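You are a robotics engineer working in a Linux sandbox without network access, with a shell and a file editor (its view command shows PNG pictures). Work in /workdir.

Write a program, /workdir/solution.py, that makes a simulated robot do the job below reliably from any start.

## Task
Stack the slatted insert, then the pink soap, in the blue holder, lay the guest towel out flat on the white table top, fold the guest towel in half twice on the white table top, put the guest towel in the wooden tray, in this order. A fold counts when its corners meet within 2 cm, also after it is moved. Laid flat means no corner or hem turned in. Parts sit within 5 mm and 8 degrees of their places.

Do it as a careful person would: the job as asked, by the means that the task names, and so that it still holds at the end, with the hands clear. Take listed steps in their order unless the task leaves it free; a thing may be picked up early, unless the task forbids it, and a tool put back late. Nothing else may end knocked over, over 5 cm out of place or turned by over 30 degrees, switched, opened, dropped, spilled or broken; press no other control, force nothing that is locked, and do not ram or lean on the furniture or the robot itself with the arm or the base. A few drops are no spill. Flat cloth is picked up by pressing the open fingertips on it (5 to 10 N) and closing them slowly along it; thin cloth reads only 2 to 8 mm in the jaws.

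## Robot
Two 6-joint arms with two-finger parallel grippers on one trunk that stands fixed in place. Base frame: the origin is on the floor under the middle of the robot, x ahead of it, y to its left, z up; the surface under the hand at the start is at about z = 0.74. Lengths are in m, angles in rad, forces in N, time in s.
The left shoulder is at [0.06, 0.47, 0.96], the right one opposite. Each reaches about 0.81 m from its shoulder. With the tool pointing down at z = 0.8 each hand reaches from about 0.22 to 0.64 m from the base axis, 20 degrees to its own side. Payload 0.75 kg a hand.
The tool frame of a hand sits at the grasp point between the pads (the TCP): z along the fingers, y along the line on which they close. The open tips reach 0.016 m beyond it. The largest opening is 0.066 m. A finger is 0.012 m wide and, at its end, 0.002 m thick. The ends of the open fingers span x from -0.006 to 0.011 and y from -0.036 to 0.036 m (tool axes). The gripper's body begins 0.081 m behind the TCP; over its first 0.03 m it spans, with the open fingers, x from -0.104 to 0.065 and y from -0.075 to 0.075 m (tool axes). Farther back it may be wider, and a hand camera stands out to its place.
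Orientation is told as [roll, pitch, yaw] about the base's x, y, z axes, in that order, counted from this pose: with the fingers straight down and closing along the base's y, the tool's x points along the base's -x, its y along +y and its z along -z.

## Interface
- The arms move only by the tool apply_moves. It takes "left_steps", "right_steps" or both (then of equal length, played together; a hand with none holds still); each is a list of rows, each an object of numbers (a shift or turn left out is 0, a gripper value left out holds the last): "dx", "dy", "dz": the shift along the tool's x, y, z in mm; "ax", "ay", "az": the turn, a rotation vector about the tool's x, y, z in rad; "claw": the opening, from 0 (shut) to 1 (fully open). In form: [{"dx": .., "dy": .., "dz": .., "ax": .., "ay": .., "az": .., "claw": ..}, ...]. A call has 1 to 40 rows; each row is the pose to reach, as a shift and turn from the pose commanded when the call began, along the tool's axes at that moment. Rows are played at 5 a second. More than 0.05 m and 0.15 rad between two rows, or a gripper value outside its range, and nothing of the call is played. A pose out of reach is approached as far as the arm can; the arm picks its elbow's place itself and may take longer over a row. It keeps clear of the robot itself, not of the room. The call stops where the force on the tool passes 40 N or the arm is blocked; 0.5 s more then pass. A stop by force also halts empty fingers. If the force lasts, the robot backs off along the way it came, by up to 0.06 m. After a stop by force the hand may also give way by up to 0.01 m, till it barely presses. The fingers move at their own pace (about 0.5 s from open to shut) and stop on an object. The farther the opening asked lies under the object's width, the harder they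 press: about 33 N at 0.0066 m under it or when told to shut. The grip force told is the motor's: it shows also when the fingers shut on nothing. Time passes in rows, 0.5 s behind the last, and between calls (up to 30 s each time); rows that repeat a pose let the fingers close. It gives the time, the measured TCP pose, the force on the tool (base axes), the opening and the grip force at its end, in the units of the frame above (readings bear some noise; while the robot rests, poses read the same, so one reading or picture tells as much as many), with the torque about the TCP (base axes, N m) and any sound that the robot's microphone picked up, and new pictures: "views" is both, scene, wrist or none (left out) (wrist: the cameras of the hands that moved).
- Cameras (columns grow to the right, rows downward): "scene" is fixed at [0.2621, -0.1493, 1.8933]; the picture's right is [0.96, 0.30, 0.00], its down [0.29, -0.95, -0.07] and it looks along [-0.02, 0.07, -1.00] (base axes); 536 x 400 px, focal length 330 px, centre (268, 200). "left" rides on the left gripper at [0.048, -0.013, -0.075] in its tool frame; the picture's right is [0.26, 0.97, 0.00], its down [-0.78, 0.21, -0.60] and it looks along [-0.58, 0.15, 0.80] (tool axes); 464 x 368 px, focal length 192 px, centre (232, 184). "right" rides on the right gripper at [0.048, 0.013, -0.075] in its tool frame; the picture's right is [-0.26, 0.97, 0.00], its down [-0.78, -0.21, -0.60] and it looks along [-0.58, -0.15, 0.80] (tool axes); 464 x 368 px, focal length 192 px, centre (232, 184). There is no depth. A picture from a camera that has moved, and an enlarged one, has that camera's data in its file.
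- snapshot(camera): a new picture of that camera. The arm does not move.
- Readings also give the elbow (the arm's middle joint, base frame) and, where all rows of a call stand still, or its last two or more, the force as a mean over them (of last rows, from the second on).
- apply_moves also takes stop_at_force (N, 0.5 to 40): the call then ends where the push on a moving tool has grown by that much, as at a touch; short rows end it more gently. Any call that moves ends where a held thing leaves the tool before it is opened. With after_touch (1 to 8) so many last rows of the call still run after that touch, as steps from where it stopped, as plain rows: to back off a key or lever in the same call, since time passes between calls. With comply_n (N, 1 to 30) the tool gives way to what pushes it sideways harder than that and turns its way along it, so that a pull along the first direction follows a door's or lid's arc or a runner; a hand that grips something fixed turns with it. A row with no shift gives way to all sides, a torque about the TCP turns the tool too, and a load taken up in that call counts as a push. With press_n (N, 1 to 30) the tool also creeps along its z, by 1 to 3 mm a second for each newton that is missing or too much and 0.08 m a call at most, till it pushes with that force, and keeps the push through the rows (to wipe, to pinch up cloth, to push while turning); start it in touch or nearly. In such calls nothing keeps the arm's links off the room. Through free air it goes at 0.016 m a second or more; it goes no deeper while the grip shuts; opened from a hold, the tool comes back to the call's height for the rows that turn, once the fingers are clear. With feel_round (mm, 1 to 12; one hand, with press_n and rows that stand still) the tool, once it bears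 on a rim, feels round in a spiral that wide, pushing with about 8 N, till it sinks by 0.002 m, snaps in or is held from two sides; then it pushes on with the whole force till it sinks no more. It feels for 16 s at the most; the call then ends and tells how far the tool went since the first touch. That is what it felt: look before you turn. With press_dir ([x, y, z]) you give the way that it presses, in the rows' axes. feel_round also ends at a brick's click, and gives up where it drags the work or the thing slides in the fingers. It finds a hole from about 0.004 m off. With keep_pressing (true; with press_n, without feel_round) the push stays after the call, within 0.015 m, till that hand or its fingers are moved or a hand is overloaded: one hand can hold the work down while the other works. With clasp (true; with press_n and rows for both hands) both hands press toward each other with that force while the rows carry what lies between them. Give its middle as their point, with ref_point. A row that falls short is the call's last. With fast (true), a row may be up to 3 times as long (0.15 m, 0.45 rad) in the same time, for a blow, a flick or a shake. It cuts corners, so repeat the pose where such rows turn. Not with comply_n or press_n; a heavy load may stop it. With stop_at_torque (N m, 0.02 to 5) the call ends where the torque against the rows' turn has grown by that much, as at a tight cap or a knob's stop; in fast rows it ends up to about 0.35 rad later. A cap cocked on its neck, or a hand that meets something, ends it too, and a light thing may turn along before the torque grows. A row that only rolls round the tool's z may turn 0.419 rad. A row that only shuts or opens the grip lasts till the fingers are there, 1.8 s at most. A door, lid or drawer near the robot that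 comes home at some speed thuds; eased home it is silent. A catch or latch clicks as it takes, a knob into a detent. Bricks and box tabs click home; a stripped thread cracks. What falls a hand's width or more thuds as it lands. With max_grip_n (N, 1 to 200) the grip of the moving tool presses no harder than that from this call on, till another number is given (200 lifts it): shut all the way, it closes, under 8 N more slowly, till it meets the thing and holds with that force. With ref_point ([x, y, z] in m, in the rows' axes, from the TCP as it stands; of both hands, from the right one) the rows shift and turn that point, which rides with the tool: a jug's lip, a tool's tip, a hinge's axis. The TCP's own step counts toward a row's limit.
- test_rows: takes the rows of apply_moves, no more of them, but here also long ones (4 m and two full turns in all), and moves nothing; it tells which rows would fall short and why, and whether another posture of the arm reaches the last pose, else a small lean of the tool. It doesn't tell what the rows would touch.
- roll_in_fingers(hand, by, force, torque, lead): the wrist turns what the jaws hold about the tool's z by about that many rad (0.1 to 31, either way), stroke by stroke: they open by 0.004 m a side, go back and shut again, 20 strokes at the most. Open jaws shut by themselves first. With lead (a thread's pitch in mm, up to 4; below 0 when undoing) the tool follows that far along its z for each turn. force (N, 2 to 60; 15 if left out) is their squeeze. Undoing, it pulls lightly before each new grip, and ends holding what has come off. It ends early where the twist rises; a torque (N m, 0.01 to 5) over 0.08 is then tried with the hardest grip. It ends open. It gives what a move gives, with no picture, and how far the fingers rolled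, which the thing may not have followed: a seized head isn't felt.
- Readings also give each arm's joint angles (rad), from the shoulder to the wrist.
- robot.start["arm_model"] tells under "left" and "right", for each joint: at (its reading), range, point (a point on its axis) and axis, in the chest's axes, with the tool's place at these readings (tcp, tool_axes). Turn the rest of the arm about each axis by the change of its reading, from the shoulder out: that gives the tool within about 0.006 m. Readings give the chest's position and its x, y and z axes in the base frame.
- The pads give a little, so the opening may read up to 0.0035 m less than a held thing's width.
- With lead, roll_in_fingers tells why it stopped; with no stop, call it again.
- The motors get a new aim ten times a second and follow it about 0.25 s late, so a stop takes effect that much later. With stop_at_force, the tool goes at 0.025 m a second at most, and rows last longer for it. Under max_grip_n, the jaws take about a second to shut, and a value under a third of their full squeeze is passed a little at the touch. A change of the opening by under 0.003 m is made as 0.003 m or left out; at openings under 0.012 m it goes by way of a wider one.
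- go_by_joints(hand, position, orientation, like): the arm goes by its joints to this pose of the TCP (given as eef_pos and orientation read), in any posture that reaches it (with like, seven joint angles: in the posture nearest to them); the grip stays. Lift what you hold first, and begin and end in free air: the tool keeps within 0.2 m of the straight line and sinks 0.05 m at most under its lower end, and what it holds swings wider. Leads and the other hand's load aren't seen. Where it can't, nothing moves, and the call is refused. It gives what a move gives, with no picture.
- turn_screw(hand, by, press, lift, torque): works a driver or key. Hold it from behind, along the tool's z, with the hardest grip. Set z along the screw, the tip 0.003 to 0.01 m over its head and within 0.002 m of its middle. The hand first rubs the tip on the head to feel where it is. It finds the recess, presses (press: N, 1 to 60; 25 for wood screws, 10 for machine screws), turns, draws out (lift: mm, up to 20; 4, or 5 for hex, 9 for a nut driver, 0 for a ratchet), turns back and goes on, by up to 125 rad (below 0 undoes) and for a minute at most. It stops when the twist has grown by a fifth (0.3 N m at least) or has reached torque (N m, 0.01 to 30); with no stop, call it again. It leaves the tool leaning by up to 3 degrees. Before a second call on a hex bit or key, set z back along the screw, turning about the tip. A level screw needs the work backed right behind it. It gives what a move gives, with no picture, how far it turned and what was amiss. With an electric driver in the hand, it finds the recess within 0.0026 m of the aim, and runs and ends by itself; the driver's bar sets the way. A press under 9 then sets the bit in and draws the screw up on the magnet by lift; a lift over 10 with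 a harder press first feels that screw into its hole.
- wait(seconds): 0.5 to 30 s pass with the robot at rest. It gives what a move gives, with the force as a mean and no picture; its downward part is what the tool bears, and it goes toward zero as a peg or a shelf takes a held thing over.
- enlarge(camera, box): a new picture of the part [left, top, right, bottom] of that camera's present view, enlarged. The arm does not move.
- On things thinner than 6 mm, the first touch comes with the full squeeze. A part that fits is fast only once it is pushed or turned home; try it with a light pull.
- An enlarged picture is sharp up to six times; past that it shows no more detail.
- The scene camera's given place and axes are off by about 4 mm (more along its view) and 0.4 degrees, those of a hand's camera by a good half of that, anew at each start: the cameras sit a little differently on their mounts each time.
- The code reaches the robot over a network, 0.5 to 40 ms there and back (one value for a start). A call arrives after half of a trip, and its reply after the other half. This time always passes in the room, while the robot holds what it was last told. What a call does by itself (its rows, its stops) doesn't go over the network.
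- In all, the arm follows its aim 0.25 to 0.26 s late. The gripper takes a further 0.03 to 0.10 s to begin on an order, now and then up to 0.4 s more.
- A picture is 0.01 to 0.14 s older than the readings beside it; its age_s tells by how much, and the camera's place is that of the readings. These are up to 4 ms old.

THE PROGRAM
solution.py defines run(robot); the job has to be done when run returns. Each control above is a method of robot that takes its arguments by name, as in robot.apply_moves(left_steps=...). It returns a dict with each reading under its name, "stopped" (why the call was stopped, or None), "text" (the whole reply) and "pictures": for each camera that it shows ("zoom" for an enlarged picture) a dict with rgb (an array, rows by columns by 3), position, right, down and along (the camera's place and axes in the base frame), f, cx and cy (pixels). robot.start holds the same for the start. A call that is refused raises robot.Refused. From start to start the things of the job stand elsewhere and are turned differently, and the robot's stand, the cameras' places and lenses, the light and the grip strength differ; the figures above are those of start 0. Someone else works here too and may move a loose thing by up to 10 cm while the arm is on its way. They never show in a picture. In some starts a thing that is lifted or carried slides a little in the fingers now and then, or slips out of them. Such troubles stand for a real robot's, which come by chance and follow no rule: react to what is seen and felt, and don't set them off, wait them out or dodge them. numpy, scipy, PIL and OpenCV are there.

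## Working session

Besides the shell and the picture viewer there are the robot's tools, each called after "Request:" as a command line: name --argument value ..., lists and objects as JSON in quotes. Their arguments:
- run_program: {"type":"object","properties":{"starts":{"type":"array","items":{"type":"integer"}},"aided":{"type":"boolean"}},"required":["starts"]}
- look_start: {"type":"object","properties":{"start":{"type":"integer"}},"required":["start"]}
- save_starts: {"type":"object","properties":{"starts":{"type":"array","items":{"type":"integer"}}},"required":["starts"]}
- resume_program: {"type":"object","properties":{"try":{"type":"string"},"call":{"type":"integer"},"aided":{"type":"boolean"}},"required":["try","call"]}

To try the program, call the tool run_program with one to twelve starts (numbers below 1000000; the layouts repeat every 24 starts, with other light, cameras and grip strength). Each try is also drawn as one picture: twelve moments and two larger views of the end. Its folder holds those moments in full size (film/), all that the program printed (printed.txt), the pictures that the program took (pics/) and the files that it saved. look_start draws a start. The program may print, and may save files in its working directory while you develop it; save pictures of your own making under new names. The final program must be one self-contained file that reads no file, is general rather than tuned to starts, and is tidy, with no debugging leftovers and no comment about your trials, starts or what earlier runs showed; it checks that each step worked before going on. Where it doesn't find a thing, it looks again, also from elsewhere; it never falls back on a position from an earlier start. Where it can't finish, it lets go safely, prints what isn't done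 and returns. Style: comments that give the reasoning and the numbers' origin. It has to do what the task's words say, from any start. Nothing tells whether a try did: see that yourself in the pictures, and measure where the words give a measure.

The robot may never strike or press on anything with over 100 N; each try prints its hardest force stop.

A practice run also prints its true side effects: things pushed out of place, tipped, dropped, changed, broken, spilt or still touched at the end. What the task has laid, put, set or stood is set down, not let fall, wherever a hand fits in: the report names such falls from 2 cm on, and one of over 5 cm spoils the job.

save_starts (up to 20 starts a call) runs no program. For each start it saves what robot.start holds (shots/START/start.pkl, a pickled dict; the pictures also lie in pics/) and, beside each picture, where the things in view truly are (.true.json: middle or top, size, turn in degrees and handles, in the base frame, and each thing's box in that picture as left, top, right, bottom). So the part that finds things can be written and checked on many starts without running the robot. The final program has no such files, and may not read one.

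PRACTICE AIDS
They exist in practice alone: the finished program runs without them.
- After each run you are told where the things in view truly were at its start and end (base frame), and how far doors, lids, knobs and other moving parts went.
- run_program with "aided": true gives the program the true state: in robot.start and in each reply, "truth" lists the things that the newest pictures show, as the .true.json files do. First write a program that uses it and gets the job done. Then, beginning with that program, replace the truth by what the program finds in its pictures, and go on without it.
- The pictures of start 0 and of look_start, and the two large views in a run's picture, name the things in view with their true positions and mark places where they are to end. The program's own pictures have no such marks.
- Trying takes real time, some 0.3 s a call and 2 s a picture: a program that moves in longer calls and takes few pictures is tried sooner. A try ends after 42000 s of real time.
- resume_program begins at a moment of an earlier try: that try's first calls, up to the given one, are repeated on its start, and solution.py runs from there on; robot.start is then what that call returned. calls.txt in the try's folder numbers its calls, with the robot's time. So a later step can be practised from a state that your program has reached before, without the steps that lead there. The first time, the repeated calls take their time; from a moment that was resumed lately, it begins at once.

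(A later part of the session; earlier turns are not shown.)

```bash
cd /workdir; cat dev/x21.py; cat dev/parts/6_main.py
```

```text
PTS = [('236_start1', 223), ('234_start3', 270), ('198_start3', 240), ('198_start7', 266), ('198_start12', 196), ('155_start1', 193), ('155_start4', 273), ('155_start14', 233), ('201_start3', 271), ('202_start7', 299), ('155_start10', 234), ('155_start5', 231), ('155_start9', 616)]
def rolled(p, angle):
    axes = Rot.from_euler('y', angle).as_matrix() @ frame(p)[1]
    lean = unit(axes[:2, 2]) * np.arccos(np.clip(-axes[2, 2], -1, 1))
    upright = Rot.from_rotvec([-lean[1], lean[0], 0]).as_matrix() @ axes @ DOWN
    return pose(p, p[2], heading(upright[:, 0]), lean)
def ends(cloth):
    q = quadrangle(cloth.outline); return {LEFT: q[0], RIGHT: q[1]}, {LEFT: q[3], RIGHT: q[2]}
def wheel(self, cloth, goal):
    arms, spot = self.arms, bounding_box(cloth.outline)[0]
    spot[2] = spot[2] % np.pi - np.pi
    def on(h, s, z, share): return pose(s[:2] - along(s[2]) * SIDE[h] * (0.11 + .006 * share), z, s[2] - SIDE[h] * .6 + .8, along(-SIDE[h] * .9) * (.3 if h == LEFT else .3 + .4 * share))
    start = {h: on(h, spot, TABLE_Z + .01, 0) for h in HANDS}
    self.approach(cloth, start, 0.012)
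    arms.move({h: shifted(p, dz=.008) for h, p in start.items()}, step=.008)
    arms.bear(HANDS, 3.0)
    arms.move({h: [on(h, spot + (goal - spot) * k, arms.aim[h][2], k) for k in np.linspace(0, 1, 7)[1:]] for h in HANDS}, step=.01, force=3.0)
    log('  wheeled', [mm((arms.where(h) - arms.aim[h])[:3]) for h in HANDS], [arms.reply[h + '_contact_force'] for h in HANDS])
    arms.move({h: shifted(arms.aim[h], dz=.05) for h in HANDS}, step=.015)
def fold2(self, cloth):
    arms = self.arms
    if bounding_box(cloth.outline)[0][0] < .45:
        wheel(self, cloth, np.array([.48, .0, 0.0]))
        cloth = self.eyes.find_cloth(cloth.z); log('NOTE turned', _S['n'], mm(bounding_box(cloth.outline)[0]))
    near, far = ends(cloth)
    c = corners(); order = np.argsort(c[:, 0]); B1, T1 = order[:2][np.argsort(c[order[:2], 2])]; B0, T0 = order[2:][np.argsort(c[order[2:], 2])]
    def show(tag): c = corners(); log(tag, 'mean', mm((c[T1] + c[B1] - c[T0] - c[B0]) / 2), 'T-B', mm(c[T1] - c[B1]), 'max', mm(max(dist(a, b) for a, b in combinations(c, 2))))
    _S['show'] = show; log('F', mm(c[T0] - c[B0])[:2], mm(c[T1] - c[B1])[:2])
    def on(h, end, ahead, z, roll=0, out=0):
        d, yaw = V['p' + h[0]], way - SIDE[h] * V['p' + h[0]][2]
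        return rolled(pose(end[h] + along(way) * ahead + across(way) * SIDE[h] * (out - d[1]), z, yaw, along(yaw) * d[3]), roll if h == LEFT else roll - .16)
    way = heading(sum(far.values()) - sum(near.values()))
    poses = {h: on(h, near, V['p' + h[0]][0], TABLE_Z + .003) for h in HANDS}
    self.approach(cloth, poses, OPEN)
    arms.move({h: shifted(p, dz=0.03) for h, p in poses.items()}, step=0.015)
    arms.move({h: shifted(p, dz=0.007 + 0.011 * np.linalg.norm(p[4:])) for h, p in poses.items()}, step=0.005)
    arms.bear(poses, V['f'])
    log('at', [mm(arms.where(h) - p)[:3] for h, p in poses.items()])
    arms.jaws(poses, 0.0)
    arms.move({h: shifted(arms.aim[h], dz=0.04) for h in poses}, step=0.01)
    c = corners(); log('gaps', mm([arms.gap(h) * 10 for h in poses]), 'T1', mm(c[T1] - arms.where(LEFT)[:3]), 'B1', mm(c[B1] - arms.where(LEFT)[:3]))
    for h in HANDS: self.eyes.view(h)
    if min(arms.gap(h) for h in HANDS) < .0015 or c[B1][2] < .755: raise Setback('missed')
    back = .24 - near[LEFT][0]
    arms.move({h: [on(h, near, .02, .87, 0), on(h, near, back, .915, .1)] for h in HANDS}, step=.02)
    drawn = self.eyes.cloth(cloth.z); o = drawn.outline; o = o[o[:, 0] > o[:, 0].max() - .15]
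    crease = o[(o[:, 1] < o[:, 1].mean()) & (o[:, 0] < o[:, 0].max() - .03)]
    way = wrap(heading(fit_line(crease)[1]), np.pi)
    u, v = o @ along(way), o @ across(way); v = v[u > u.max() - .05]; mid = (v.max() + v.min()) / 2
    reach = np.median(u[(abs(o @ across(way) - mid - .02) < .03)])
    far = {LEFT: along(way) * reach + across(way) * v.max(), RIGHT: along(way) * reach + across(way) * (v.max() - dist(*near.values()))}
    c = corners(); log('  far', mm(far[LEFT][0]), mm(far[LEFT] - (c[B0] + c[T0])[:2] / 2), mm(way))
    def at(h, a, z, r, w=0):
        p = on(h, far, a + V['d' + h[0]], z, r * V['roll'], V['w' + h[0]] + w)
        p[5] -= V['in'] * r * (1 if h == LEFT else -.3)
        return p
    arms.move({h: [at(h, *s) for s in V['path'] + [(-V['short'], V['z'], 1)]] for h in HANDS}, step=.02)
    for h in HANDS: self.eyes.view(h)
    self.eyes.view('scene', arms.aim[LEFT] / 2 + arms.aim[RIGHT] / 2, .2)
    show('held'); log('off', [mm(arms.where(h) - arms.aim[h])[:5] for h in HANDS])
    arms.jaws(HANDS, V['open'])
    for h in HANDS: self.eyes.view(h)
    arms.move({h: [at(h, *s) for s in V['away']] for h in HANDS}, step=0.012)
def approach(self, cloth, poses, gap):
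    arms = self.arms
    out = {h: [0, SIDE[h] * .04 * (len(poses) == 2 and dist(*poses.values()) < .2)] for h in poses}
    over = {h: pose(p[:2] - p[4:] * 0.03 + out[h], p[2] + 0.06, p[3], p[4:] * [.45, .2]) for h, p in poses.items()}
    arms.move({h: [at_height(p, max(min(arms.aim[h][2], 0.90), 0.83)), p] for h, p in over.items()}, gap=gap)
    for h, p in poses.items(): self.eyes.tie_to_cloth(h, cloth, p)
Towel.approach = approach
def fold1(self, cloth, poses):
    arms, toe, half = self.arms, V['toe'], V['half']
    self.pinch(cloth, poses)
    path = [(0.225, 0.82), (0.17, 1.03), (0.30, 1.03), (0.30, 1.03), (0.29, 1.0), (0.26, 0.985), (0.15, 0.98), (0.10, 0.93), (0.08, 0.90)]
    self.abreast([(self.near + x, z) for x, z in path], toe, half)
    for stages in ([(-0.118, 0.89), (-0.108, 0.85), (-0.07, 0.82), (-0.05, 0.80)], [(-0.025, 0.775), (V['dx'], 0.756)]):
        lower = {h: self.corner_ahead(h) for h in HANDS}
        log('  lower', mm(list(lower.values())), mm(corners())); _S['z'] = corners()[..., -1]
        middle = (lower[LEFT][1] + lower[RIGHT][1]) / 2 + V['dy']
        arms.move({h: [pose([lower[h][0] + x, middle + half * SIDE[h]], z, -toe * SIDE[h]) for x, z in stages] for h in HANDS}, step=0.015)
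    self.release()
Towel.fold_lengthwise, Towel.fold_across = fold1, fold2
def lies_folded(c, n): return True
V = dict(toe=1.9, half=.192, dx=-.005, dy=-.009, pl=(.023, .02, .7, .4), pr=(.028, .018, 1.4, .68), f=10., short=.042, z=.785, roll=.85, path=[(-.21, .895, .5), (-.13, .85, .85)], **{'in': .3}, dl=0, dr=0, wl=.009, wr=-.002, open=.04, away=[(0, .80, .8, .01), (0, .85, .5, .03)])
def run(robot):
    arms, eyes, towel, stack = revive(robot, *which(robot, PTS)); towel.attempts = 0
    v = variant(VS); V.update(v); log('VAR', v)
    persist(arms, towel.step, 2 - towel.folds); c = eyes.find_cloth(.752); _S['show']('Q'); log('box', mm(bounding_box(c.outline)[1:]))
VS = [{}]
# ------------------------------------------------------------------ the job

def persist(arms, step, tries):
    """Repeats a step till it sees its work done."""
    for _ in range(tries):
        try:
            if step():
                return True
        except (Setback, arms.robot.Refused) as setback:
            print('Setback:', setback)
            log('SETBACK', setback)  #D
            arms.let_go()
    return False


def work(arms):
    """Does the stages in their order, and gives the names of those that are not done."""
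    eyes = Eyes(arms)
    towel = Towel(arms, eyes)
    stack = Stack(arms, eyes, towel)
    _S.update(arms=arms, objs=[eyes, towel, stack])  #D
    stages = [('the insert in the holder', lambda: stack.seat('insert'), 12),
              ('the soap on the insert', lambda: stack.seat('soap'), 12),
              ('sighting the tray', towel.sight_tray, 4),
              ('the towel laid out, folded twice and in the tray', towel.step, 80)]
    undone = [name for name, *_ in dropwhile(lambda stage: persist(arms, *stage[1:]), stages)]
    report()  #D
    at_home = persist(arms, stack.bring_home, 4)
    report()  #D
    if not undone and not persist(arms, lambda: stack.seat('soap', 0.0045), 4):
        undone.append('the soap still in its place')
    return undone if at_home else undone + ['the holder back where it stood']


def run(robot):
    robot = spy(robot)  #D
    arms = Arms(robot)
    try:
        undone = work(arms)
    except (Setback, robot.Refused) as setback:
        undone = [f'the job ({setback})']
    arms.let_go()
    print('Not done: ' + '; '.join(undone) if undone else 'Done.')
```

```bash
cd /workdir; cat dev/parts/3_vision.py
```

```text
# ------------------------------------------------------------------ pictures

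# Sizes and corner radii as measured in enlarged pictures. A tint is (ln G/R, ln B/G) less that
# of the table's white, which makes it the same under every light and in every camera.
Shape = namedtuple('Shape', 'length width height radius profile tint')
Cloth = namedtuple('Cloth', 'view outline own z')  # the outline runs anticlockwise, a point every 2 mm
# A profile lists (height, how far the ends stand back there, how far the sides do).
SHAPES = {'holder': Shape(0.092, 0.066, 0.016, 0.015, [(0, 0.003, 0.003), (0.012, 0, 0), (0.016, 0.0015, 0.0015)], (0.20, 0.23)),
          'insert': Shape(0.074, 0.050, 0.017, 0.001, [(0, 0.010, 0.001), (0.011, 0, 0), (0.017, 0, 0)], (-0.19, -0.26)),
          'soap': Shape(0.070, 0.045, 0.026, 0.007, [(0, 0.004, 0.004), (0.005, 0, 0), (0.021, 0, 0), (0.026, 0.004, 0.004)], (-0.25, 0.06)),
          'tray': Shape(0.325, 0.190, 0.022, 0.014, [(0, 0.003, 0.003), (0.022, 0, 0)], (-0.21, -0.13))}
DARKEST = {'holder': -2.2, 'insert': -1.5, 'soap': -1.2, 'tray': -1.9, 'towel': -2.7}  # ln of brightness against white
COVERS = {'holder': ('insert', 'soap', 'towel'), 'insert': ('soap', 'towel'), 'soap': ('towel',), 'tray': ('towel',)}
SEAT = {'insert': TABLE_Z + 0.006, 'soap': TABLE_Z + 0.023}  # the holder's floor, and the top of the insert on it
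TOWEL_LENGTH, TOWEL_WIDTH = 0.397, 0.275
LAYER = 0.005  # each layer of the towel lies this much higher than the one under it


def shell(thing, spot, floor):
    """Points whose hull is the thing, standing at that spot and height."""
    s = SHAPES[thing]
    out = along(np.radians(np.add.outer([0, 90, 180, 270], [1, 30, 60, 89]).ravel())).T
    ring = np.sign(out) * (np.array([s.length, s.width]) / 2 - s.radius) + out * s.radius
    axes = np.array([along(spot[2]), across(spot[2])])
    return np.vstack([np.c_[spot[:2] + (ring - np.sign(out) * back) @ axes, np.full(len(ring), floor + z)]
                      for z, *back in s.profile])


def floor_under(thing, spot, spots):
    """The height at which a thing stands: that of its seat if it is over the holder."""
    return SEAT[thing] if thing in SEAT and 'holder' in spots and dist(spot, spots['holder']) < 0.04 else TABLE_Z


def solve(misfit, doubt, noise):
    """The numbers with the least misfit, given that they lie about zero with the covariance doubt;
    and their covariance afterwards. Neighbouring edge points err alike, so all of them together weigh
    as much as 25 independent ones; those that are off by many times the noise count less and less."""
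    root = np.linalg.cholesky(doubt)

    def weighted(x, width):
        r = misfit(root @ x) / noise
        return np.r_[np.sign(r) * width * np.sqrt(np.log1p((r / width) ** 2) * 25 / len(r)), x]

    x = np.zeros(len(doubt))
    for width in (20, 2):  # first with all points in play, then with those that agree
        result = least_squares(weighted, x, args=(width,), max_nfev=25, ftol=1e-4)
        x = result.x
    return root @ x, root @ np.linalg.inv(result.jac.T @ result.jac) @ root.T


class View:
    """One picture, with its camera's geometry and its pixels sorted by colour."""

    def __init__(self, picture, white=None):
        self.origin = np.array(picture['position'], float)
        self.axes = np.array([picture['right'], picture['down'], picture['along']], float)
        self.focal, self.centre = picture['f'], np.array([picture['cx'], picture['cy']]) - 0.5
        log = np.log(cv2.GaussianBlur(np.asarray(picture['rgb'], np.float32), (0, 0), 0.8) + 3)
        tone = np.dstack([log[..., 1] - log[..., 0], log[..., 2] - log[..., 1], log.mean(2)])
        if white is None:  # the table is the brightest of what has hardly any colour
            plain = tone[np.hypot(tone[..., 0] + 0.04, tone[..., 1] + 0.08) < 0.2]
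            white = np.median(plain[plain[:, 2] >= np.percentile(plain[:, 2], 80)], 0)
        self.white, self.tint, self.light = white, (tone - white)[..., :2], (tone - white)[..., 2]
        # The robot is a dark, bluish grey. An outline next to it or to the picture's border is not a thing's own.
        dark = (np.linalg.norm(self.tint, axis=2) < 0.16) & (self.light < np.where(self.tint[..., 1] > 0.05, -0.7, -1.0))
        dark = cv2.morphologyEx(dark.astype(np.uint8), cv2.MORPH_OPEN, np.ones((max(5, int(self.focal / 100)),) * 2, np.uint8))
        dark[[0, -1]] = dark[:, [0, -1]] = 1
        self.hidden = cv2.dilate(dark, np.ones((9, 9), np.uint8)) > 0

    def pixel(self, points):
        d = (np.asarray(points) - self.origin) @ self.axes.T
        return self.centre + self.focal * d[..., :2] / np.maximum(d[..., 2:], 1e-3)

    def ground(self, pixels, z):
        ray = (pixels - self.centre) / self.focal @ self.axes[:2] + self.axes[2]
        return self.origin[:2] + ray[..., :2] * (z - self.origin[2]) / np.minimum(ray[..., 2:], -0.02)

    def grain(self, xy):
        """The size of a pixel on the table."""
        return max((np.r_[xy[:2], TABLE_Z + 0.015] - self.origin) @ self.axes[2], 0.03) / self.focal

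    def carried(self, old, new):
        """The same picture, had the hand that bears the camera been at the new frame instead of the old."""
        view, turn = copy(self), new[1] @ old[1].T
        view.origin, view.axes = new[0] + turn @ (self.origin - old[0]), self.axes @ turn.T
        return view

    def sample(self, image, points, z=TABLE_Z):
        """An image's values at points of the table; NaN where they are out of view."""
        uv = self.pixel(np.concatenate([points, np.full_like(points[..., :1], z)], -1))
        return map_coordinates(image, [uv[..., 1], uv[..., 0]], output=float, order=1, cval=np.nan)

    def bare(self, points):
        """Which points show as bare table top."""
        return (self.sample(self.light, points) > -0.6) & (self.sample(np.linalg.norm(self.tint, axis=2), points) < 0.12)

    def mask(self, thing):
        if thing == 'towel':  # teal, tint (0.54, 0.06)
            mask = (self.tint[..., 0] > 0.2) & (self.tint[..., 1] < 0.5 * self.tint[..., 0] + 0.02)
        else:  # an edge pixel mixes the thing's tint with white: the same hue, in part
            tint = np.array(SHAPES[thing].tint)
            share = self.tint @ tint / (tint @ tint)
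            mask = (share > 0.42) & (abs(cross(unit(tint), self.tint)) < 0.03 + 0.07 * share)
        mask &= self.light > DARKEST[thing]
        mask = cv2.morphologyEx(mask.astype(np.uint8), cv2.MORPH_OPEN, np.ones((3, 3), np.uint8))
        slot = 0.006 if thing == 'insert' else 0.0  # bridges the slots between the slats
        size = 2 * int(slot * self.focal / (self.origin[2] - TABLE_Z)) + 3
        return cv2.morphologyEx(mask, cv2.MORPH_CLOSE, np.ones((size, size), np.uint8))

    def contours(self, thing):
        """Outlines of the patches in a thing's colour, largest first. The two woods are so alike
        that single pixels do not tell them apart; the median hue of a whole patch does."""
        mask, found = self.mask(thing), []
        patches = cv2.findContours(mask, cv2.RETR_EXTERNAL, cv2.CHAIN_APPROX_NONE)[0]
        for contour in sorted(patches, key=len, reverse=True)[:20]:
            inside = cv2.drawContours(np.zeros_like(mask), [contour], 0, 1, -1) & mask > 0
            tint = np.median(self.tint[inside], 0)
            if len(contour) > 15 and thing in ('towel', max(SHAPES, key=lambda name: unit(SHAPES[name].tint) @ tint)):
                found.append(contour[:, 0].astype(float))
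        return found

    def own(self, pixels, covers=()):
        """Which pixels of an outline do not border on the robot or on a thing in front."""
        hidden = self.hidden.copy()
        for thing in covers:
            hidden |= cv2.dilate(self.mask(thing), np.ones((9, 9), np.uint8)) > 0
        column, row = np.round(pixels).astype(int).T
        return ~hidden[row, column]

    def edge(self, thing, near):
        """Pixels on the outline of a rigid thing near that place, spaced at a hundredth of its girth."""
        shape = SHAPES[thing]
        pieces = [c for c in self.contours(thing)
                  if dist(self.ground(c.mean(0), TABLE_Z + 0.015), near) < shape.length / 2 + 0.025]
        if not pieces:
            return np.zeros((0, 2))
        ring = resampled(hull(np.vstack(pieces)), (shape.length + shape.width) / 50 / self.grain(near))
        slack = np.linalg.norm(ring[:, None] - np.vstack(pieces), axis=2).min(1)  # large where the hull spans a gap
        return ring[self.own(ring, COVERS[thing]) & (slack < 2 + 0.004 / self.grain(near))]

    def misfit(self, points, edge):
        """How far pixels of an edge lie outside the outline of some points, in metres."""
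        ring = hull(self.pixel(points))
        sides = np.roll(ring, -1, 0) - ring
        sides /= np.maximum(np.linalg.norm(sides, axis=1, keepdims=True), 1e-9)
        return (cross(edge[:, None] - ring, sides).max(1) + 0.5) * self.grain(points.mean(0))  # contours run inside

    def fit(self, thing, near, floor):
        """The spot of a thing near that spot, and the share of its girth that bears it out."""
        edge, best = self.edge(thing, near), (None, 0.0)
        for spot in (near, near + [0, 0, np.pi / 2]) if len(edge) > 15 else ():
            def misfit(change):
                return self.misfit(shell(thing, spot + change, floor), edge)

            change = solve(misfit, np.diag([0.05, 0.05, 0.5]) ** 2, 0.0005 + self.grain(near) / 2)[0]
            good = abs(misfit(change)) < 0.002 + self.grain(near)
            score = (good.sum() - 0.5 * (~good).sum()) / 100
            if score > best[1]:
                best = spot + change, score
        return best


class Eyes:
    """Finds things for the map, and ties the hands to it."""

    def __init__(self, arms):
        self.arms, self.robot, self.white, self.whole = arms, arms.robot, {}, {}
        arms.park()
        view = self.view()
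        xs, ys = np.arange(0.1, 0.85, 0.01), np.arange(-0.4, 0.9, 0.01)
        self.grid = np.dstack(np.meshgrid(xs, ys, indexing='ij'))
        # The table stands square to the robot. Floor and wall are darker than its top by 0.35 or more.
        light = view.sample(view.light, self.grid)
        self.near_edge = xs[np.argmax(np.mean(light[:, ys < 0.4] > -0.45, axis=1) > 0.3)]
        drop = np.median(np.nan_to_num(light[xs > 0.3, :-2] - light[xs > 0.3, 2:]), axis=0) * (ys[2:] > 0.3)
        self.left_edge = ys[np.argmax(drop)] if drop.max() > 0.15 else ys[-1]

    def view(self, camera='scene', centre=None, half=0.0):
        """A new picture; with a centre, an enlarged one of the table that far round it."""
        if centre is None:
            picture = self.robot.snapshot(camera=camera)['pictures'][camera]
        else:
            whole = self.whole[camera]
            middle, size = whole.pixel(np.r_[centre[:2], TABLE_Z + 0.015]), np.array(whole.light.shape[::-1])
            reach = max(half / whole.grain(centre), 30)  # six times is as sharp as it gets
            box = np.r_[np.clip(middle - reach, 0, size - 30), np.clip(middle + reach, 30, size)]
            picture = self.robot.enlarge(camera=camera, box=[int(b) for b in box])['pictures']['zoom']
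        view = View(picture, self.white.get(camera))
        self.white[camera] = view.white
        if camera in HANDS:
            view = view.carried(self.arms.reading(camera), self.arms.true_frame(camera, self.arms.bias[camera]))
        if centre is None:
            self.whole[camera] = view
        return view

    def outlooks(self):
        """Cameras to look with: the scene's with the arms out of the way in two manners, then the hands' from high up."""
        for place in ((0.06, 0.25), (0.27, 0.47)):
            self.arms.park(place=place)
            yield 'scene'
        for hand, y in ((LEFT, 0.42), (LEFT, 0.15), (RIGHT, -0.1), (RIGHT, -0.4)):
            self.arms.park()
            self.arms.move({hand: pose([0.36, y], 1.05, 0)})
            yield hand

    def survey(self, camera, things):
        """The spots of those things that a camera shows, each taken from an enlarged picture."""
        whole, places, best = self.view(camera), [], {}
        for thing in things:
            for contour in whole.contours(thing):
                spot, length, _ = bounding_box(whole.ground(contour, TABLE_Z + 0.015))
                on_table = self.near_edge < spot[0] < 0.9 and -0.7 < spot[1] < self.left_edge
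                if on_table and 0.4 < length / SHAPES[thing].length < 1.7 and all(dist(spot, p) > 0.02 for p in places):
                    places.append(spot)
                    close = self.view(camera, spot, SHAPES[thing].length / 2 + 0.05)
                    for name in things:  # from the bottom of the stack up, so that each one's floor is known
                        seen, score = close.fit(name, spot, floor_under(name, spot, {n: b[0] for n, b in best.items()}))
                        if score > best.get(name, (None, 0.4))[1]:
                            best[name] = seen, score
        check(camera, best)  #D
        return {name: spot for name, (spot, _) in best.items()}

    def find(self, needed, things=('holder', 'insert', 'soap')):
        spots = {}
        for camera in self.outlooks():
            spots = {**self.survey(camera, things), **spots}
            if all(name in spots for name in needed):
                return spots
        raise Setback('cannot find the ' + ' and the '.join(name for name in needed if name not in spots))

    def clutter(self):
        """Points that the last scene picture does not show as bare table."""
        return self.grid[~self.whole['scene'].bare(self.grid) | (self.grid[..., 1] > self.left_edge)]

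    def cloth(self, z, camera='scene'):
        """The towel as a camera shows it, taking its edge to lie at that height; None if it is not in view."""
        view = self.view(camera)
        for enlarged in (False, True):
            patches = [(c, view.ground(c, z)) for c in view.contours('towel')]
            patches = [(c, o) for c, o in patches if 0.1 < o[:, 0].mean() < 0.9 and abs(o[:, 1].mean()) < 0.7]
            if not patches:
                return None
            contour, outline = max(patches, key=lambda patch: area(patch[1]))
            if not enlarged:
                middle = bounding_box(outline)[0]
                view = self.view(camera, middle, abs(contour - view.pixel(np.r_[middle[:2], z])).max() * view.grain(middle) + 0.025)
        outline = resampled(outline if cv2.contourArea(outline.astype(np.float32), True) > 0 else outline[::-1], 0.002)
        return Cloth(view, outline, view.sample(view.hidden.astype(float), outline, z) == 0, z)

    def find_cloth(self, z):
        for camera in self.outlooks():
            cloth = self.cloth(z, camera)
            if cloth and cloth.own.mean() > 0.6 and area(cloth.outline) > 0.01:
                check_cloth(cloth)  #D
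                return cloth
        raise Setback('cannot find the towel')

    def tie(self, hand, view, misfit, noise):
        """Corrects an arm's bias till its camera sees an outline where the map has it (a Kalman step).
        Where no likely bias makes the two agree, it leaves the bias alone and gives False."""
        arms, bias = self.arms, self.arms.bias[hand]
        old = arms.true_frame(hand, bias)

        def rest(change):
            return misfit(view.carried(old, arms.true_frame(hand, bias + change)))

        change, doubt = solve(rest, arms.doubt[hand] + np.diag(BIAS_DRIFT ** 2), noise)
        agreed = np.median(abs(rest(change))) < 2 * noise and dist(arms.true_frame(hand, bias + change)[0], old[0]) < 0.025
        before = arms.where(hand); arms.bias[hand] = bias + change; after = arms.where(hand); arms.bias[hand] = bias  #D
        log('  tie', hand[0], agreed, mm(after - before), 'rest', mm(np.percentile(abs(rest(change)), [50, 90])), len(rest(change)))  #D
        if agreed:
            arms.bias[hand], arms.doubt[hand] = bias + change, doubt
        return agreed

    def tie_to_thing(self, hand, thing, spot, floor=TABLE_Z):
        view = self.view(hand)
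        seen, score = view.fit(thing, spot, floor)
        log('  sees', thing, seen is not None and mm(seen - spot), round(score, 2))  #D
        # Cameras and readings together err by up to 2.5 cm and 0.2 rad; more than that is the thing's own move.
        if score < 0.15 or dist(seen, spot) > 0.03 or abs(wrap(seen[2] - spot[2], np.pi)) > 0.3:
            raise Setback(f'the {thing} is not where it was')
        points, edge = shell(thing, spot, floor), view.edge(thing, seen)
        self.tie(hand, view, lambda v: v.misfit(points, edge), 0.0005 + view.grain(spot) / 2)

    def hover(self, hand, p, thing, spot, floor=TABLE_Z, height=0.065):
        """Comes in over a pose, higher than the crumpled towel, and ties the open hand to the thing under it."""
        aim, over = self.arms.aim[hand], at_height(shifted(p, *-p[4:] * 0.05), floor + height)
        self.arms.move({hand: [at_height(aim, max(aim[2], 0.86)), at_height(over, max(over[2], 0.86)), over]}, gap=OPEN)
        self.tie_to_thing(hand, thing, spot, floor)

    def tie_to_cloth(self, hand, cloth, xy):
        """Goes by the towel's edge within 9 cm of the place that is to be touched."""
        view, outline = self.view(hand), cloth.outline
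        tree, sides = cKDTree(outline), np.roll(outline, -2, 0) - np.roll(outline, 2, 0)
        sides /= np.maximum(np.linalg.norm(sides, axis=1, keepdims=True), 1e-9)
        edge = np.vstack(view.contours('towel') + [np.zeros((0, 2))])[::3]
        seen = view.ground(edge, cloth.z)
        edge = edge[view.own(edge) & (np.linalg.norm(seen - xy[:2], axis=1) < 0.09) & cloth.own[tree.query(seen)[1]]]

        def misfit(v):
            points = v.ground(edge, cloth.z)
            nearest = tree.query(points)[1]
            return cross(points - outline[nearest], sides[nearest])

        agreed = len(edge) > 20 and self.tie(hand, view, misfit, 0.0015)
        if not agreed and not view.sample(view.mask('towel'), xy[None, :2], cloth.z) > 0:
            raise Setback('the towel is not where it was')
```

```bash
cd /workdir; cat dev/parts/4_stack.py; cat dev/parts/9_debug.py
```

```text
# ------------------------------------------------------------------ holder, insert and soap

OVER_RIM = TABLE_Z + SHAPES['holder'].height + 0.002  # fingertips that open any lower wedge in the holder and lift it


def mismatch(a, b):
    """Distance and angle between two spots of things that look the same when turned end for end."""
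    return dist(a, b), abs(wrap(a[2] - b[2], np.pi))


def grasp_pose(thing, spot, floor):
    """Upright, closing across the short side. The holder is as wide as the open jaws, so it is taken by its wall."""
    wall = 0.031 if thing == 'holder' else 0.0
    z = floor + (0.006 if thing == 'soap' else 0.008)
    return pose(spot[:2] + across(spot[2]) * wall, z if floor == TABLE_Z else max(z, OVER_RIM), spot[2])


def astray(shift, turn):
    """The cost of a holder that stands so far from home: 1 for about half of the 5 cm or 30 degrees allowed."""
    return (shift / 0.025) ** 2 + (wrap(turn, np.pi) / 0.2) ** 2


def plan_push(holder, home, left_edge, spare=0.0):
    """The best straight push towards home: its cost, and the hand's first and last pose. The open fingers cage the
    trailing corner, one on each of its sides; that guides the slippery holder as long as both of them push."""
    offsets, share = np.linspace(-0.04, 0.04, 9), np.array([0, 1])
    dx, dy, turn, lean = (g.reshape(-1, 1) for g in np.meshgrid(offsets, offsets, np.linspace(-0.4, 0.4, 9), [0.3, 0.5, 0.7]))
    shift = np.array([home[0] + dx - holder[0], home[1] + dy - holder[1]])
    way, length = np.arctan2(shift[1], shift[0]), np.hypot(*shift)
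    slants = wrap(way - holder[2], np.pi) - turn * share  # of the way against the holder's length
    side = np.sign(slants[:, :1])
    margins = np.clip(np.minimum(side * slants, np.pi / 2 - side * slants), 1e-3, None)  # till one finger pushes alone
    # With the fingers so turned and 27 mm behind the holder's middle, their joint force runs through that middle.
    yaws, leans = way - slants + side * 1.05 - 0.16 * slants, 0.3 + (lean - 0.3) * share  # leaning, they stay off the soap
    fingers = holder[:2, None, None] + shift * share - along(yaws) * 0.027
    wrists = fingers - along(yaws) * ((WRIST_TO_TCP + TIP) * np.sin(leans) + 0.02 * (1 - share))
    wall = left_edge + 0.075  # the wall is 14 cm beyond the table, and the wrist 5 cm thick
    barred = (np.hypot(*wrists - SHOULDER[LEFT][:2, None, None]) > STRETCH + 0.012 - spare) | (wrists[1] > wall - spare)
    costs = astray(np.hypot(dx, dy), holder[2] + turn - home[2]) + lean + 0.2 * length / margins ** 2
    costs = np.where(barred | (abs(turn) > 2 * length), np.inf, costs).mean(1)
    k = np.argmin(costs)
    unwound = yaws[k] - yaws[k, 0] + easy_yaw(LEFT, holder, yaws[k, 0])
    return costs[k], *(pose(xy, TABLE_Z + 0.008, yaw, along(yaw) * by) for xy, yaw, by in zip(fingers[:, k].T, unwound, leans[k]))


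class Stack:
    """Builds the stack with the left hand, which must stand upright to seat a part. Where the holder is too far
    for that, or in the towel's way, it is borrowed: set down elsewhere while empty, and pushed home afterwards."""

    def __init__(self, arms, eyes, towel):
        self.arms, self.eyes, self.towel = arms, eyes, towel
        self.home, self.borrowed = None, False  # where the holder stood when a hand first touched it
        self.grid = eyes.grid[::2, ::2].reshape(-1, 2)

    @staticmethod
    def beyond(xy):
        """How far a place lies outside the reach of the upright left hand, with 15 mm to spare for its bias."""
        return np.linalg.norm(xy[..., :2] - SHOULDER[LEFT][:2], axis=-1) - (STRETCH - 0.015)

    def crowding(self, thing, spot, starts, ends):
        """By how much a thing would come too near to others on each of some straight ways."""
        radius = np.hypot(*SHAPES[thing][:2]) / 2
        clutter = self.eyes.clutter()
        clutter = clutter[np.linalg.norm(clutter - spot[:2], axis=1) > radius + 0.02]  # its top is seen displaced
        return np.array([max(radius + 0.015 - off_segment(clutter, a, b).min(), 0) for a, b in zip(starts, ends)])

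    def free_spot(self, thing, spot, clear_of):
        """The nearest free place in reach and clear of another spot; for a thing that must slide there, the way must be free too."""
        places = self.grid[(self.beyond(self.grid) < -0.015) & (np.linalg.norm(self.grid - clear_of[:2], axis=1) > 0.12)]
        cost = np.linalg.norm(places - spot[:2], axis=1) + 20 * self.crowding(thing, spot, places, places)
        if self.beyond(spot) > 0.01:
            cost += 5 * self.crowding(thing, spot, [spot[:2]] * len(places), places)
        return np.r_[places[np.argmin(cost)], spot[2]]

    def berth(self, holder):
        """The spot to stack at: in reach, free, out of the towel's way, and so turned that one push takes the holder home."""
        places = self.grid[(self.beyond(self.grid) < 0) & (self.grid[:, 1] < self.eyes.left_edge - 0.07)]
        spots = [np.r_[p, self.home[2] + turn] for p in places[places[:, 0] > 0.54] for turn in np.linspace(-0.36, 0.36, 5)]
        spots = np.array([s for s in spots if not self.towel.needs(s)])
        costs = [plan_push(s, self.home, self.eyes.left_edge, spare=0.015)[0] + 5 * dist(s, self.home) for s in spots]
        return spots[np.argmin(costs + 50 * self.crowding('holder', holder, spots[:, :2], spots[:, :2]))]

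    def slide(self, thing, spot, goal, top):
        """Draws a thing over the table with two fingertips on its top, which a leaning hand can do from afar."""
        arms, hand = self.arms, min(HANDS, key=lambda h: max(dist(SHOULDER[h], spot), dist(SHOULDER[h], goal)))
        yaw = azimuth(hand, spot)
        start, end = (within_reach(hand, pose(s, top, yaw, along(yaw) * 0.2)) for s in (spot, goal))
        log('slide', thing, hand, start, end)  #D
        self.eyes.hover(hand, start, thing, spot)
        self.borrowed |= thing == 'holder'
        arms.move({hand: [shifted(start, dz=0.035), shifted(start, dz=0.012)]}, step=0.006, gap=0.025)
        arms.bear([hand], 2.0)
        arms.move({hand: at_height(end, arms.aim[hand][2])}, step=0.008, force=2.0)
        arms.move({hand: shifted(arms.aim[hand], dz=0.03)}, step=0.01)

    def carry(self, thing, spots, goal, seat=None):
        """Lifts a thing just clear of the others, so that a slip is no fall, and sets it down at a spot or in its seat."""
        arms, spot = self.arms, spots[thing].copy()
        floor = floor_under(thing, spot, spots)
        spot[2] = azimuth(LEFT, spot) + np.pi / 2 + wrap(spot[2] - azimuth(LEFT, spot) - np.pi / 2, np.pi)  # near wall
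        turn = wrap(goal[2] - spot[2], np.pi)
        grasp, place = grasp_pose(thing, spot, floor), grasp_pose(thing, np.r_[goal[:2], spot[2] + turn], TABLE_Z)
        grasp[3] = easy_yaw(LEFT, (spot + goal) / 2, spot[2] + turn / 2, np.pi) - turn / 2
        place[3] = grasp[3] + turn
        log('carry', thing, spot, goal)  #D
        from_afar = seat and dist(spot, goal) > 0.04
        if from_afar:  # what is held will hide most of the holder, so the hand is tied to it while still empty
            self.eyes.hover(LEFT, place, 'holder', goal)
        bias_at_holder = arms.bias[LEFT]
        self.eyes.hover(LEFT, grasp, thing, spot, floor)
        self.borrowed |= thing == 'holder'
        arms.move({LEFT: shifted(grasp, dz=0.028)}, step=0.01, gap=0.025 if thing == 'holder' else OPEN)
        arms.settle(LEFT)
        arms.move({LEFT: grasp}, step=0.005)
        arms.settle(LEFT)
        arms.jaws([LEFT], 0.0)
        width, taken_at = arms.gap(LEFT), arms.where(LEFT)[2]
        log('  gap', width, 'z', mm(taken_at - floor), arms.reply['left_contact_force'])  #D
        if abs(width - (0.005 if thing == 'holder' else SHAPES[thing].width)) > 0.004:
            raise Setback(f'the jaws did not close on the {thing}')
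        place[2] = taken_at - floor + (seat or TABLE_Z)
        heap = self.eyes.whole['scene'].sample(self.eyes.whole['scene'].mask('towel'), np.linspace(spot[:2], goal[:2]))
        height = taken_at - floor + TABLE_Z + (0.09 if np.nansum(heap) > 2 else 0.05 if thing == 'holder' else 0.04)
        arms.move({LEFT: at_height(grasp, height)}, step=0.01)
        if from_afar:
            arms.bias[LEFT] = bias_at_holder
            aside = across(place[3]) * np.copysign(0.085, across(place[3]) @ (SHOULDER[LEFT][:2] - goal[:2]))
            arms.move({LEFT: at_height(shifted(place, *aside + along(place[3]) * 0.015), height)}, step=0.02)
            footprint = goal[:2] + 0.8 * (shell('holder', goal, 0)[:, :2] - goal[:2])
            log('  bare', self.eyes.view(LEFT).bare(footprint).mean())  #D
            if self.eyes.view(LEFT).bare(footprint).mean() > 0.15:
                raise Setback('the holder is not where it was')
        arms.move({LEFT: at_height(place, height)}, step=0.02)
        arms.move({LEFT: shifted(place, dz=0.014)}, step=0.005)
        arms.settle(LEFT)
        if seat:  # the part may have slid in the fingers
            hand = arms.where(LEFT)
            held, score = self.eyes.view(LEFT).fit(thing, hand[[0, 1, 3]], seat + hand[2] - place[2])
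            log('  held', held is not None and mm(np.r_[held[:2] - hand[:2], wrap(held[2] - hand[3], np.pi)]), round(score, 2))  #D
            if score > 0.55 and dist(held, hand) < 0.025:
                place = shifted(place, *hand[:2] - held[:2])
                arms.move({LEFT: shifted(place, dz=0.012)}, step=0.005)
                arms.settle(LEFT)
        arms.move({LEFT: at_height(place, max(place[2], OVER_RIM if seat else 0))}, step=0.004)
        log('  down', mm(arms.where(LEFT) - place), arms.gap(LEFT), arms.reply['left_contact_force'])  #D
        arms.jaws([LEFT], width + 0.014)
        for _ in range(3):
            if arms.gap(LEFT) < width + 0.011:  # the tips have met the holder's walls after all: let go a little higher
                log('  WEDGED', arms.gap(LEFT))  #D
                arms.jaws([LEFT], 0.0)
                arms.move({LEFT: shifted(arms.aim[LEFT], dz=0.003)})
                arms.jaws([LEFT], width + 0.014)
        arms.move({LEFT: shifted(arms.aim[LEFT], dz=0.04)}, step=0.008)

    def seat(self, part, play=0.003):
        """Takes the next step towards seating a part. True once it is seen to sit."""
        spots = self.eyes.find(['holder', part])
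        holder = self.towel.stack = spots['holder']
        offset, angle = mismatch(spots[part], holder)
        if offset < play and angle < play * 30:  # the task's 5 mm and 8 degrees, less what a picture may be off
            return True
        thing, goal, site = part, holder, holder
        if offset > 0.04 and (self.beyond(holder) > 0.01 or self.towel.needs(holder, slack=0.01)):
            self.home = self.home if self.borrowed else holder
            site = self.berth(holder)
            thing, goal = 'holder', site
            for other in {part, 'soap'} & set(spots):
                if dist(spots[other], site) < 0.095:
                    thing, goal = other, self.free_spot(other, spots[other], site)
        if thing == 'holder' and part == 'soap':  # the insert in it leaves no room for a finger, but takes it along
            self.slide(thing, holder, goal, SEAT['soap'])
        elif self.beyond(spots[thing]) > (0.02 if offset < 0.04 else 0.01):
            top = SEAT['insert'] if thing == 'holder' else TABLE_Z + SHAPES[thing].height
            self.slide(thing, spots[thing], self.free_spot(thing, spots[thing], site), top)
        elif goal is not holder:
            self.carry(thing, spots, goal)
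        else:  # the insert has some play, and the soap is to sit in the middle of both
            under = spots.get('insert', holder) if part == 'soap' else holder
            self.carry(part, spots, np.r_[holder[:2] + np.clip(under[:2] - holder[:2], -0.003, 0.003) / 2, holder[2]], SEAT[part])
        return False

    def bring_home(self):
        """Pushes a borrowed holder back. True once it is seen well inside the 5 cm and 30 degrees that are allowed."""
        if not self.borrowed:
            return True
        arms, spots = self.arms, self.eyes.find(['holder'])
        holder = spots['holder']
        offset, angle = mismatch(holder, self.home)
        if offset < 0.04 and angle < 0.42:
            return True
        cost, start, end = plan_push(holder, self.home, self.eyes.left_edge)
        if cost > astray(offset, angle) + 1:
            raise Setback('no push would bring the holder nearer to where it stood')
        log('push', holder, self.home, cost, start, end)  #D

        def behind(p, back, up):
            return shifted(p, *along(p[3]) * -back, up)

        top = next(thing for thing in ('soap', 'insert', 'holder') if thing in spots and dist(spots[thing], holder) < 0.04)
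        self.eyes.hover(LEFT, pose(holder, 0, start[3]), top, spots[top], SEAT.get(top, TABLE_Z), height=0.085)
        arms.move({LEFT: [behind(start, 0.05, 0.08), behind(start, 0.033, 0.017)]}, step=0.015)
        arms.settle(LEFT)
        arms.move({LEFT: [behind(start, 0.023, 0), start, end, behind(end, 0.023, 0), behind(end, 0.043, 0.05)]}, step=0.006)
        return False
import pickle as _pk
np.set_printoptions(precision=3, suppress=True, linewidth=200)
_T, _S = {}, {'t': 0, 'n': 0}
_N = {'holder': 'soap holder', 'insert': 'slatted insert', 'soap': 'guest soap', 'tray': 'wooden tray'}
def mm(v): return (np.asarray(v) * 1000).round().astype(int).tolist()
def log(*a):
    with open('log.txt', 'a') as f: print('%d/%.0f' % (_S['n'], _S['t']), *[round(float(x), 3) if isinstance(x, float) else x for x in a], file=f)
class spy:
    def __init__(s, r): s.r = r; s.start = r.start; s.Refused = r.Refused
    def __getattr__(s, k):
        def f(**a):
            z = getattr(s.r, k)(**a); _S['n'] += 1; _S['t'] = z.get('time_s', _S['t']); _T.update({t['name']: t for t in z.get('truth') or []})
            for c, p in (z.get('pictures') or {}).items():
                q = {k: v for k, v in p.items() if k != 'rgb'}; q['png'] = cv2.imencode('.jpg', np.asarray(p['rgb'])[..., ::-1], [1, 95])[1]; q['truth'] = z.get('truth')
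                with open('pics.pkl', 'ab') as o: _pk.dump((_S['n'], a.get('camera', c), c == 'zoom', q), o)
            a_ = _S.get('arms')
            if a_ and k == 'snapshot':
                with open('state.pkl', 'ab') as o: _pk.dump((_S['n'], {k: v for k, v in vars(a_).items() if k not in ('robot', 'reply')}, [{k: v for k, v in vars(x).items() if k not in ('robot', 'arms', 'eyes', 'towel', 'whole', 'grid')} for x in _S.get('objs', [])]), o)
            return z
        return f
def true(n):
    t = _T.get(_N[n]); return None if t is None else np.r_[t['centre'][:2], np.radians(t['yaw']) + (np.pi / 2 if n == 'tray' else 0)]
def check(camera, best):
    log('survey', camera, *['%s %s %.2f%s' % (n[0], mm(s), sc, '' if true(n) is None else ' e%s' % mm(np.r_[s[:2] - true(n)[:2], wrap(s[2] - true(n)[2], np.pi)])) for n, (s, sc) in best.items()])
def report():
    if true('holder') is not None:
        print('t%.0f' % _S['t'], *['%s %s z%.3f' % (n, mm(mismatch(true(n), true('holder'))), _T[_N[n]]['centre'][2]) for n in ('insert', 'soap') if true(n) is not None])
def check_cloth(c):
    t = _T.get('guest towel')
    if c: log('cloth', area(c.outline) / TOWEL_LENGTH / TOWEL_WIDTH, mm(bounding_box(c.outline)[0]), mm(bounding_box(c.outline)[1:]), *([] if t is None else ['TRUE', t.get('lies_open'), mm(t['own_corners'])]))
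def revive(robot, run=None, call=None):
    robot = spy(robot); arms = Arms(robot); p = Arms.park; Arms.park = lambda *a, **k: None
    eyes = Eyes(arms); Arms.park = p; towel = Towel.__new__(Towel); towel.arms, towel.eyes = arms, eyes; stack = Stack(arms, eyes, towel)
    if run:
        with open(f'/workdir/runs/{run}/state.pkl', 'rb') as f:
            while True:
                n, a, objs = _pk.load(f)
                if n in (call - 1, call): break
        vars(arms).update(a)
        for x, o in zip((eyes, towel, stack), objs): vars(x).update(o)
        _S['n'] += call
    _S.update(arms=arms, objs=[eyes, towel, stack]); return arms, eyes, towel, stack
def corners(): return np.array(_T['guest towel']['own_corners']) if 'guest towel' in _T else np.zeros(1)
def variant(V):
    import os
    f = '/workdir/dev/counter'; n = int(open(f).read()) if os.path.exists(f) else 0
    open(f, 'w').write(str(n + 1)); return V[n % len(V)]
def rel(tag=''):
    c = corners()
    if c.ndim < 2 or tag == 0: return
    if tag == 1:
        c = np.c_[c, _S.get('z', c[:, 2])][np.argsort(c[:, 1])]; r, l = (p[np.argsort(p[:, 3])][:, :3] for p in (c[:2], c[2:])); log('  FOLD1 right', mm(r[1] - r[0]), 'left', mm(l[1] - l[0])); return
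    c = c[np.argsort(c[:, 2])]
    log('  REL', tag, mm(c[0]), mm(c[1:] - c[0]), 'max', mm(max(dist(a, b) for a, b in combinations(c, 2))))
def peek(eyes, h, tag):
    eyes.view(h); eyes.view('scene', eyes.arms.aim[h], .2); log('  peek', tag, mm(eyes.arms.where(h)), mm(eyes.arms.where(h) - eyes.arms.aim[h]), mm(corners()))
def which(robot, points):
    h = next((t for t in robot.start.get('truth') or [] if t['name'] == 'white table top'), None); t = robot.start['time_s']
    def when(p): return next(float(re.findall(r'[\d.]+', l)[1]) for l in open(f'/workdir/runs/{p[0]}/calls.txt') if re.findall(r'\d+', l)[:1] == [str(p[1])])
    import re
    return min(points, key=lambda p: abs(when(p) - t))
def widths(c):
    s, l, w = bounding_box(c.outline); d = (c.outline - s[:2]) @ np.array([along(s[2] % np.pi), across(s[2] % np.pi)]).T
    log('  widths', mm([np.ptp(d[abs(d[:, 0] - k * (l / 2 - .022)) < .006, 1]) for k in (-1, -.8, -.4, 0, .4, .8, 1)]), mm(l))
```

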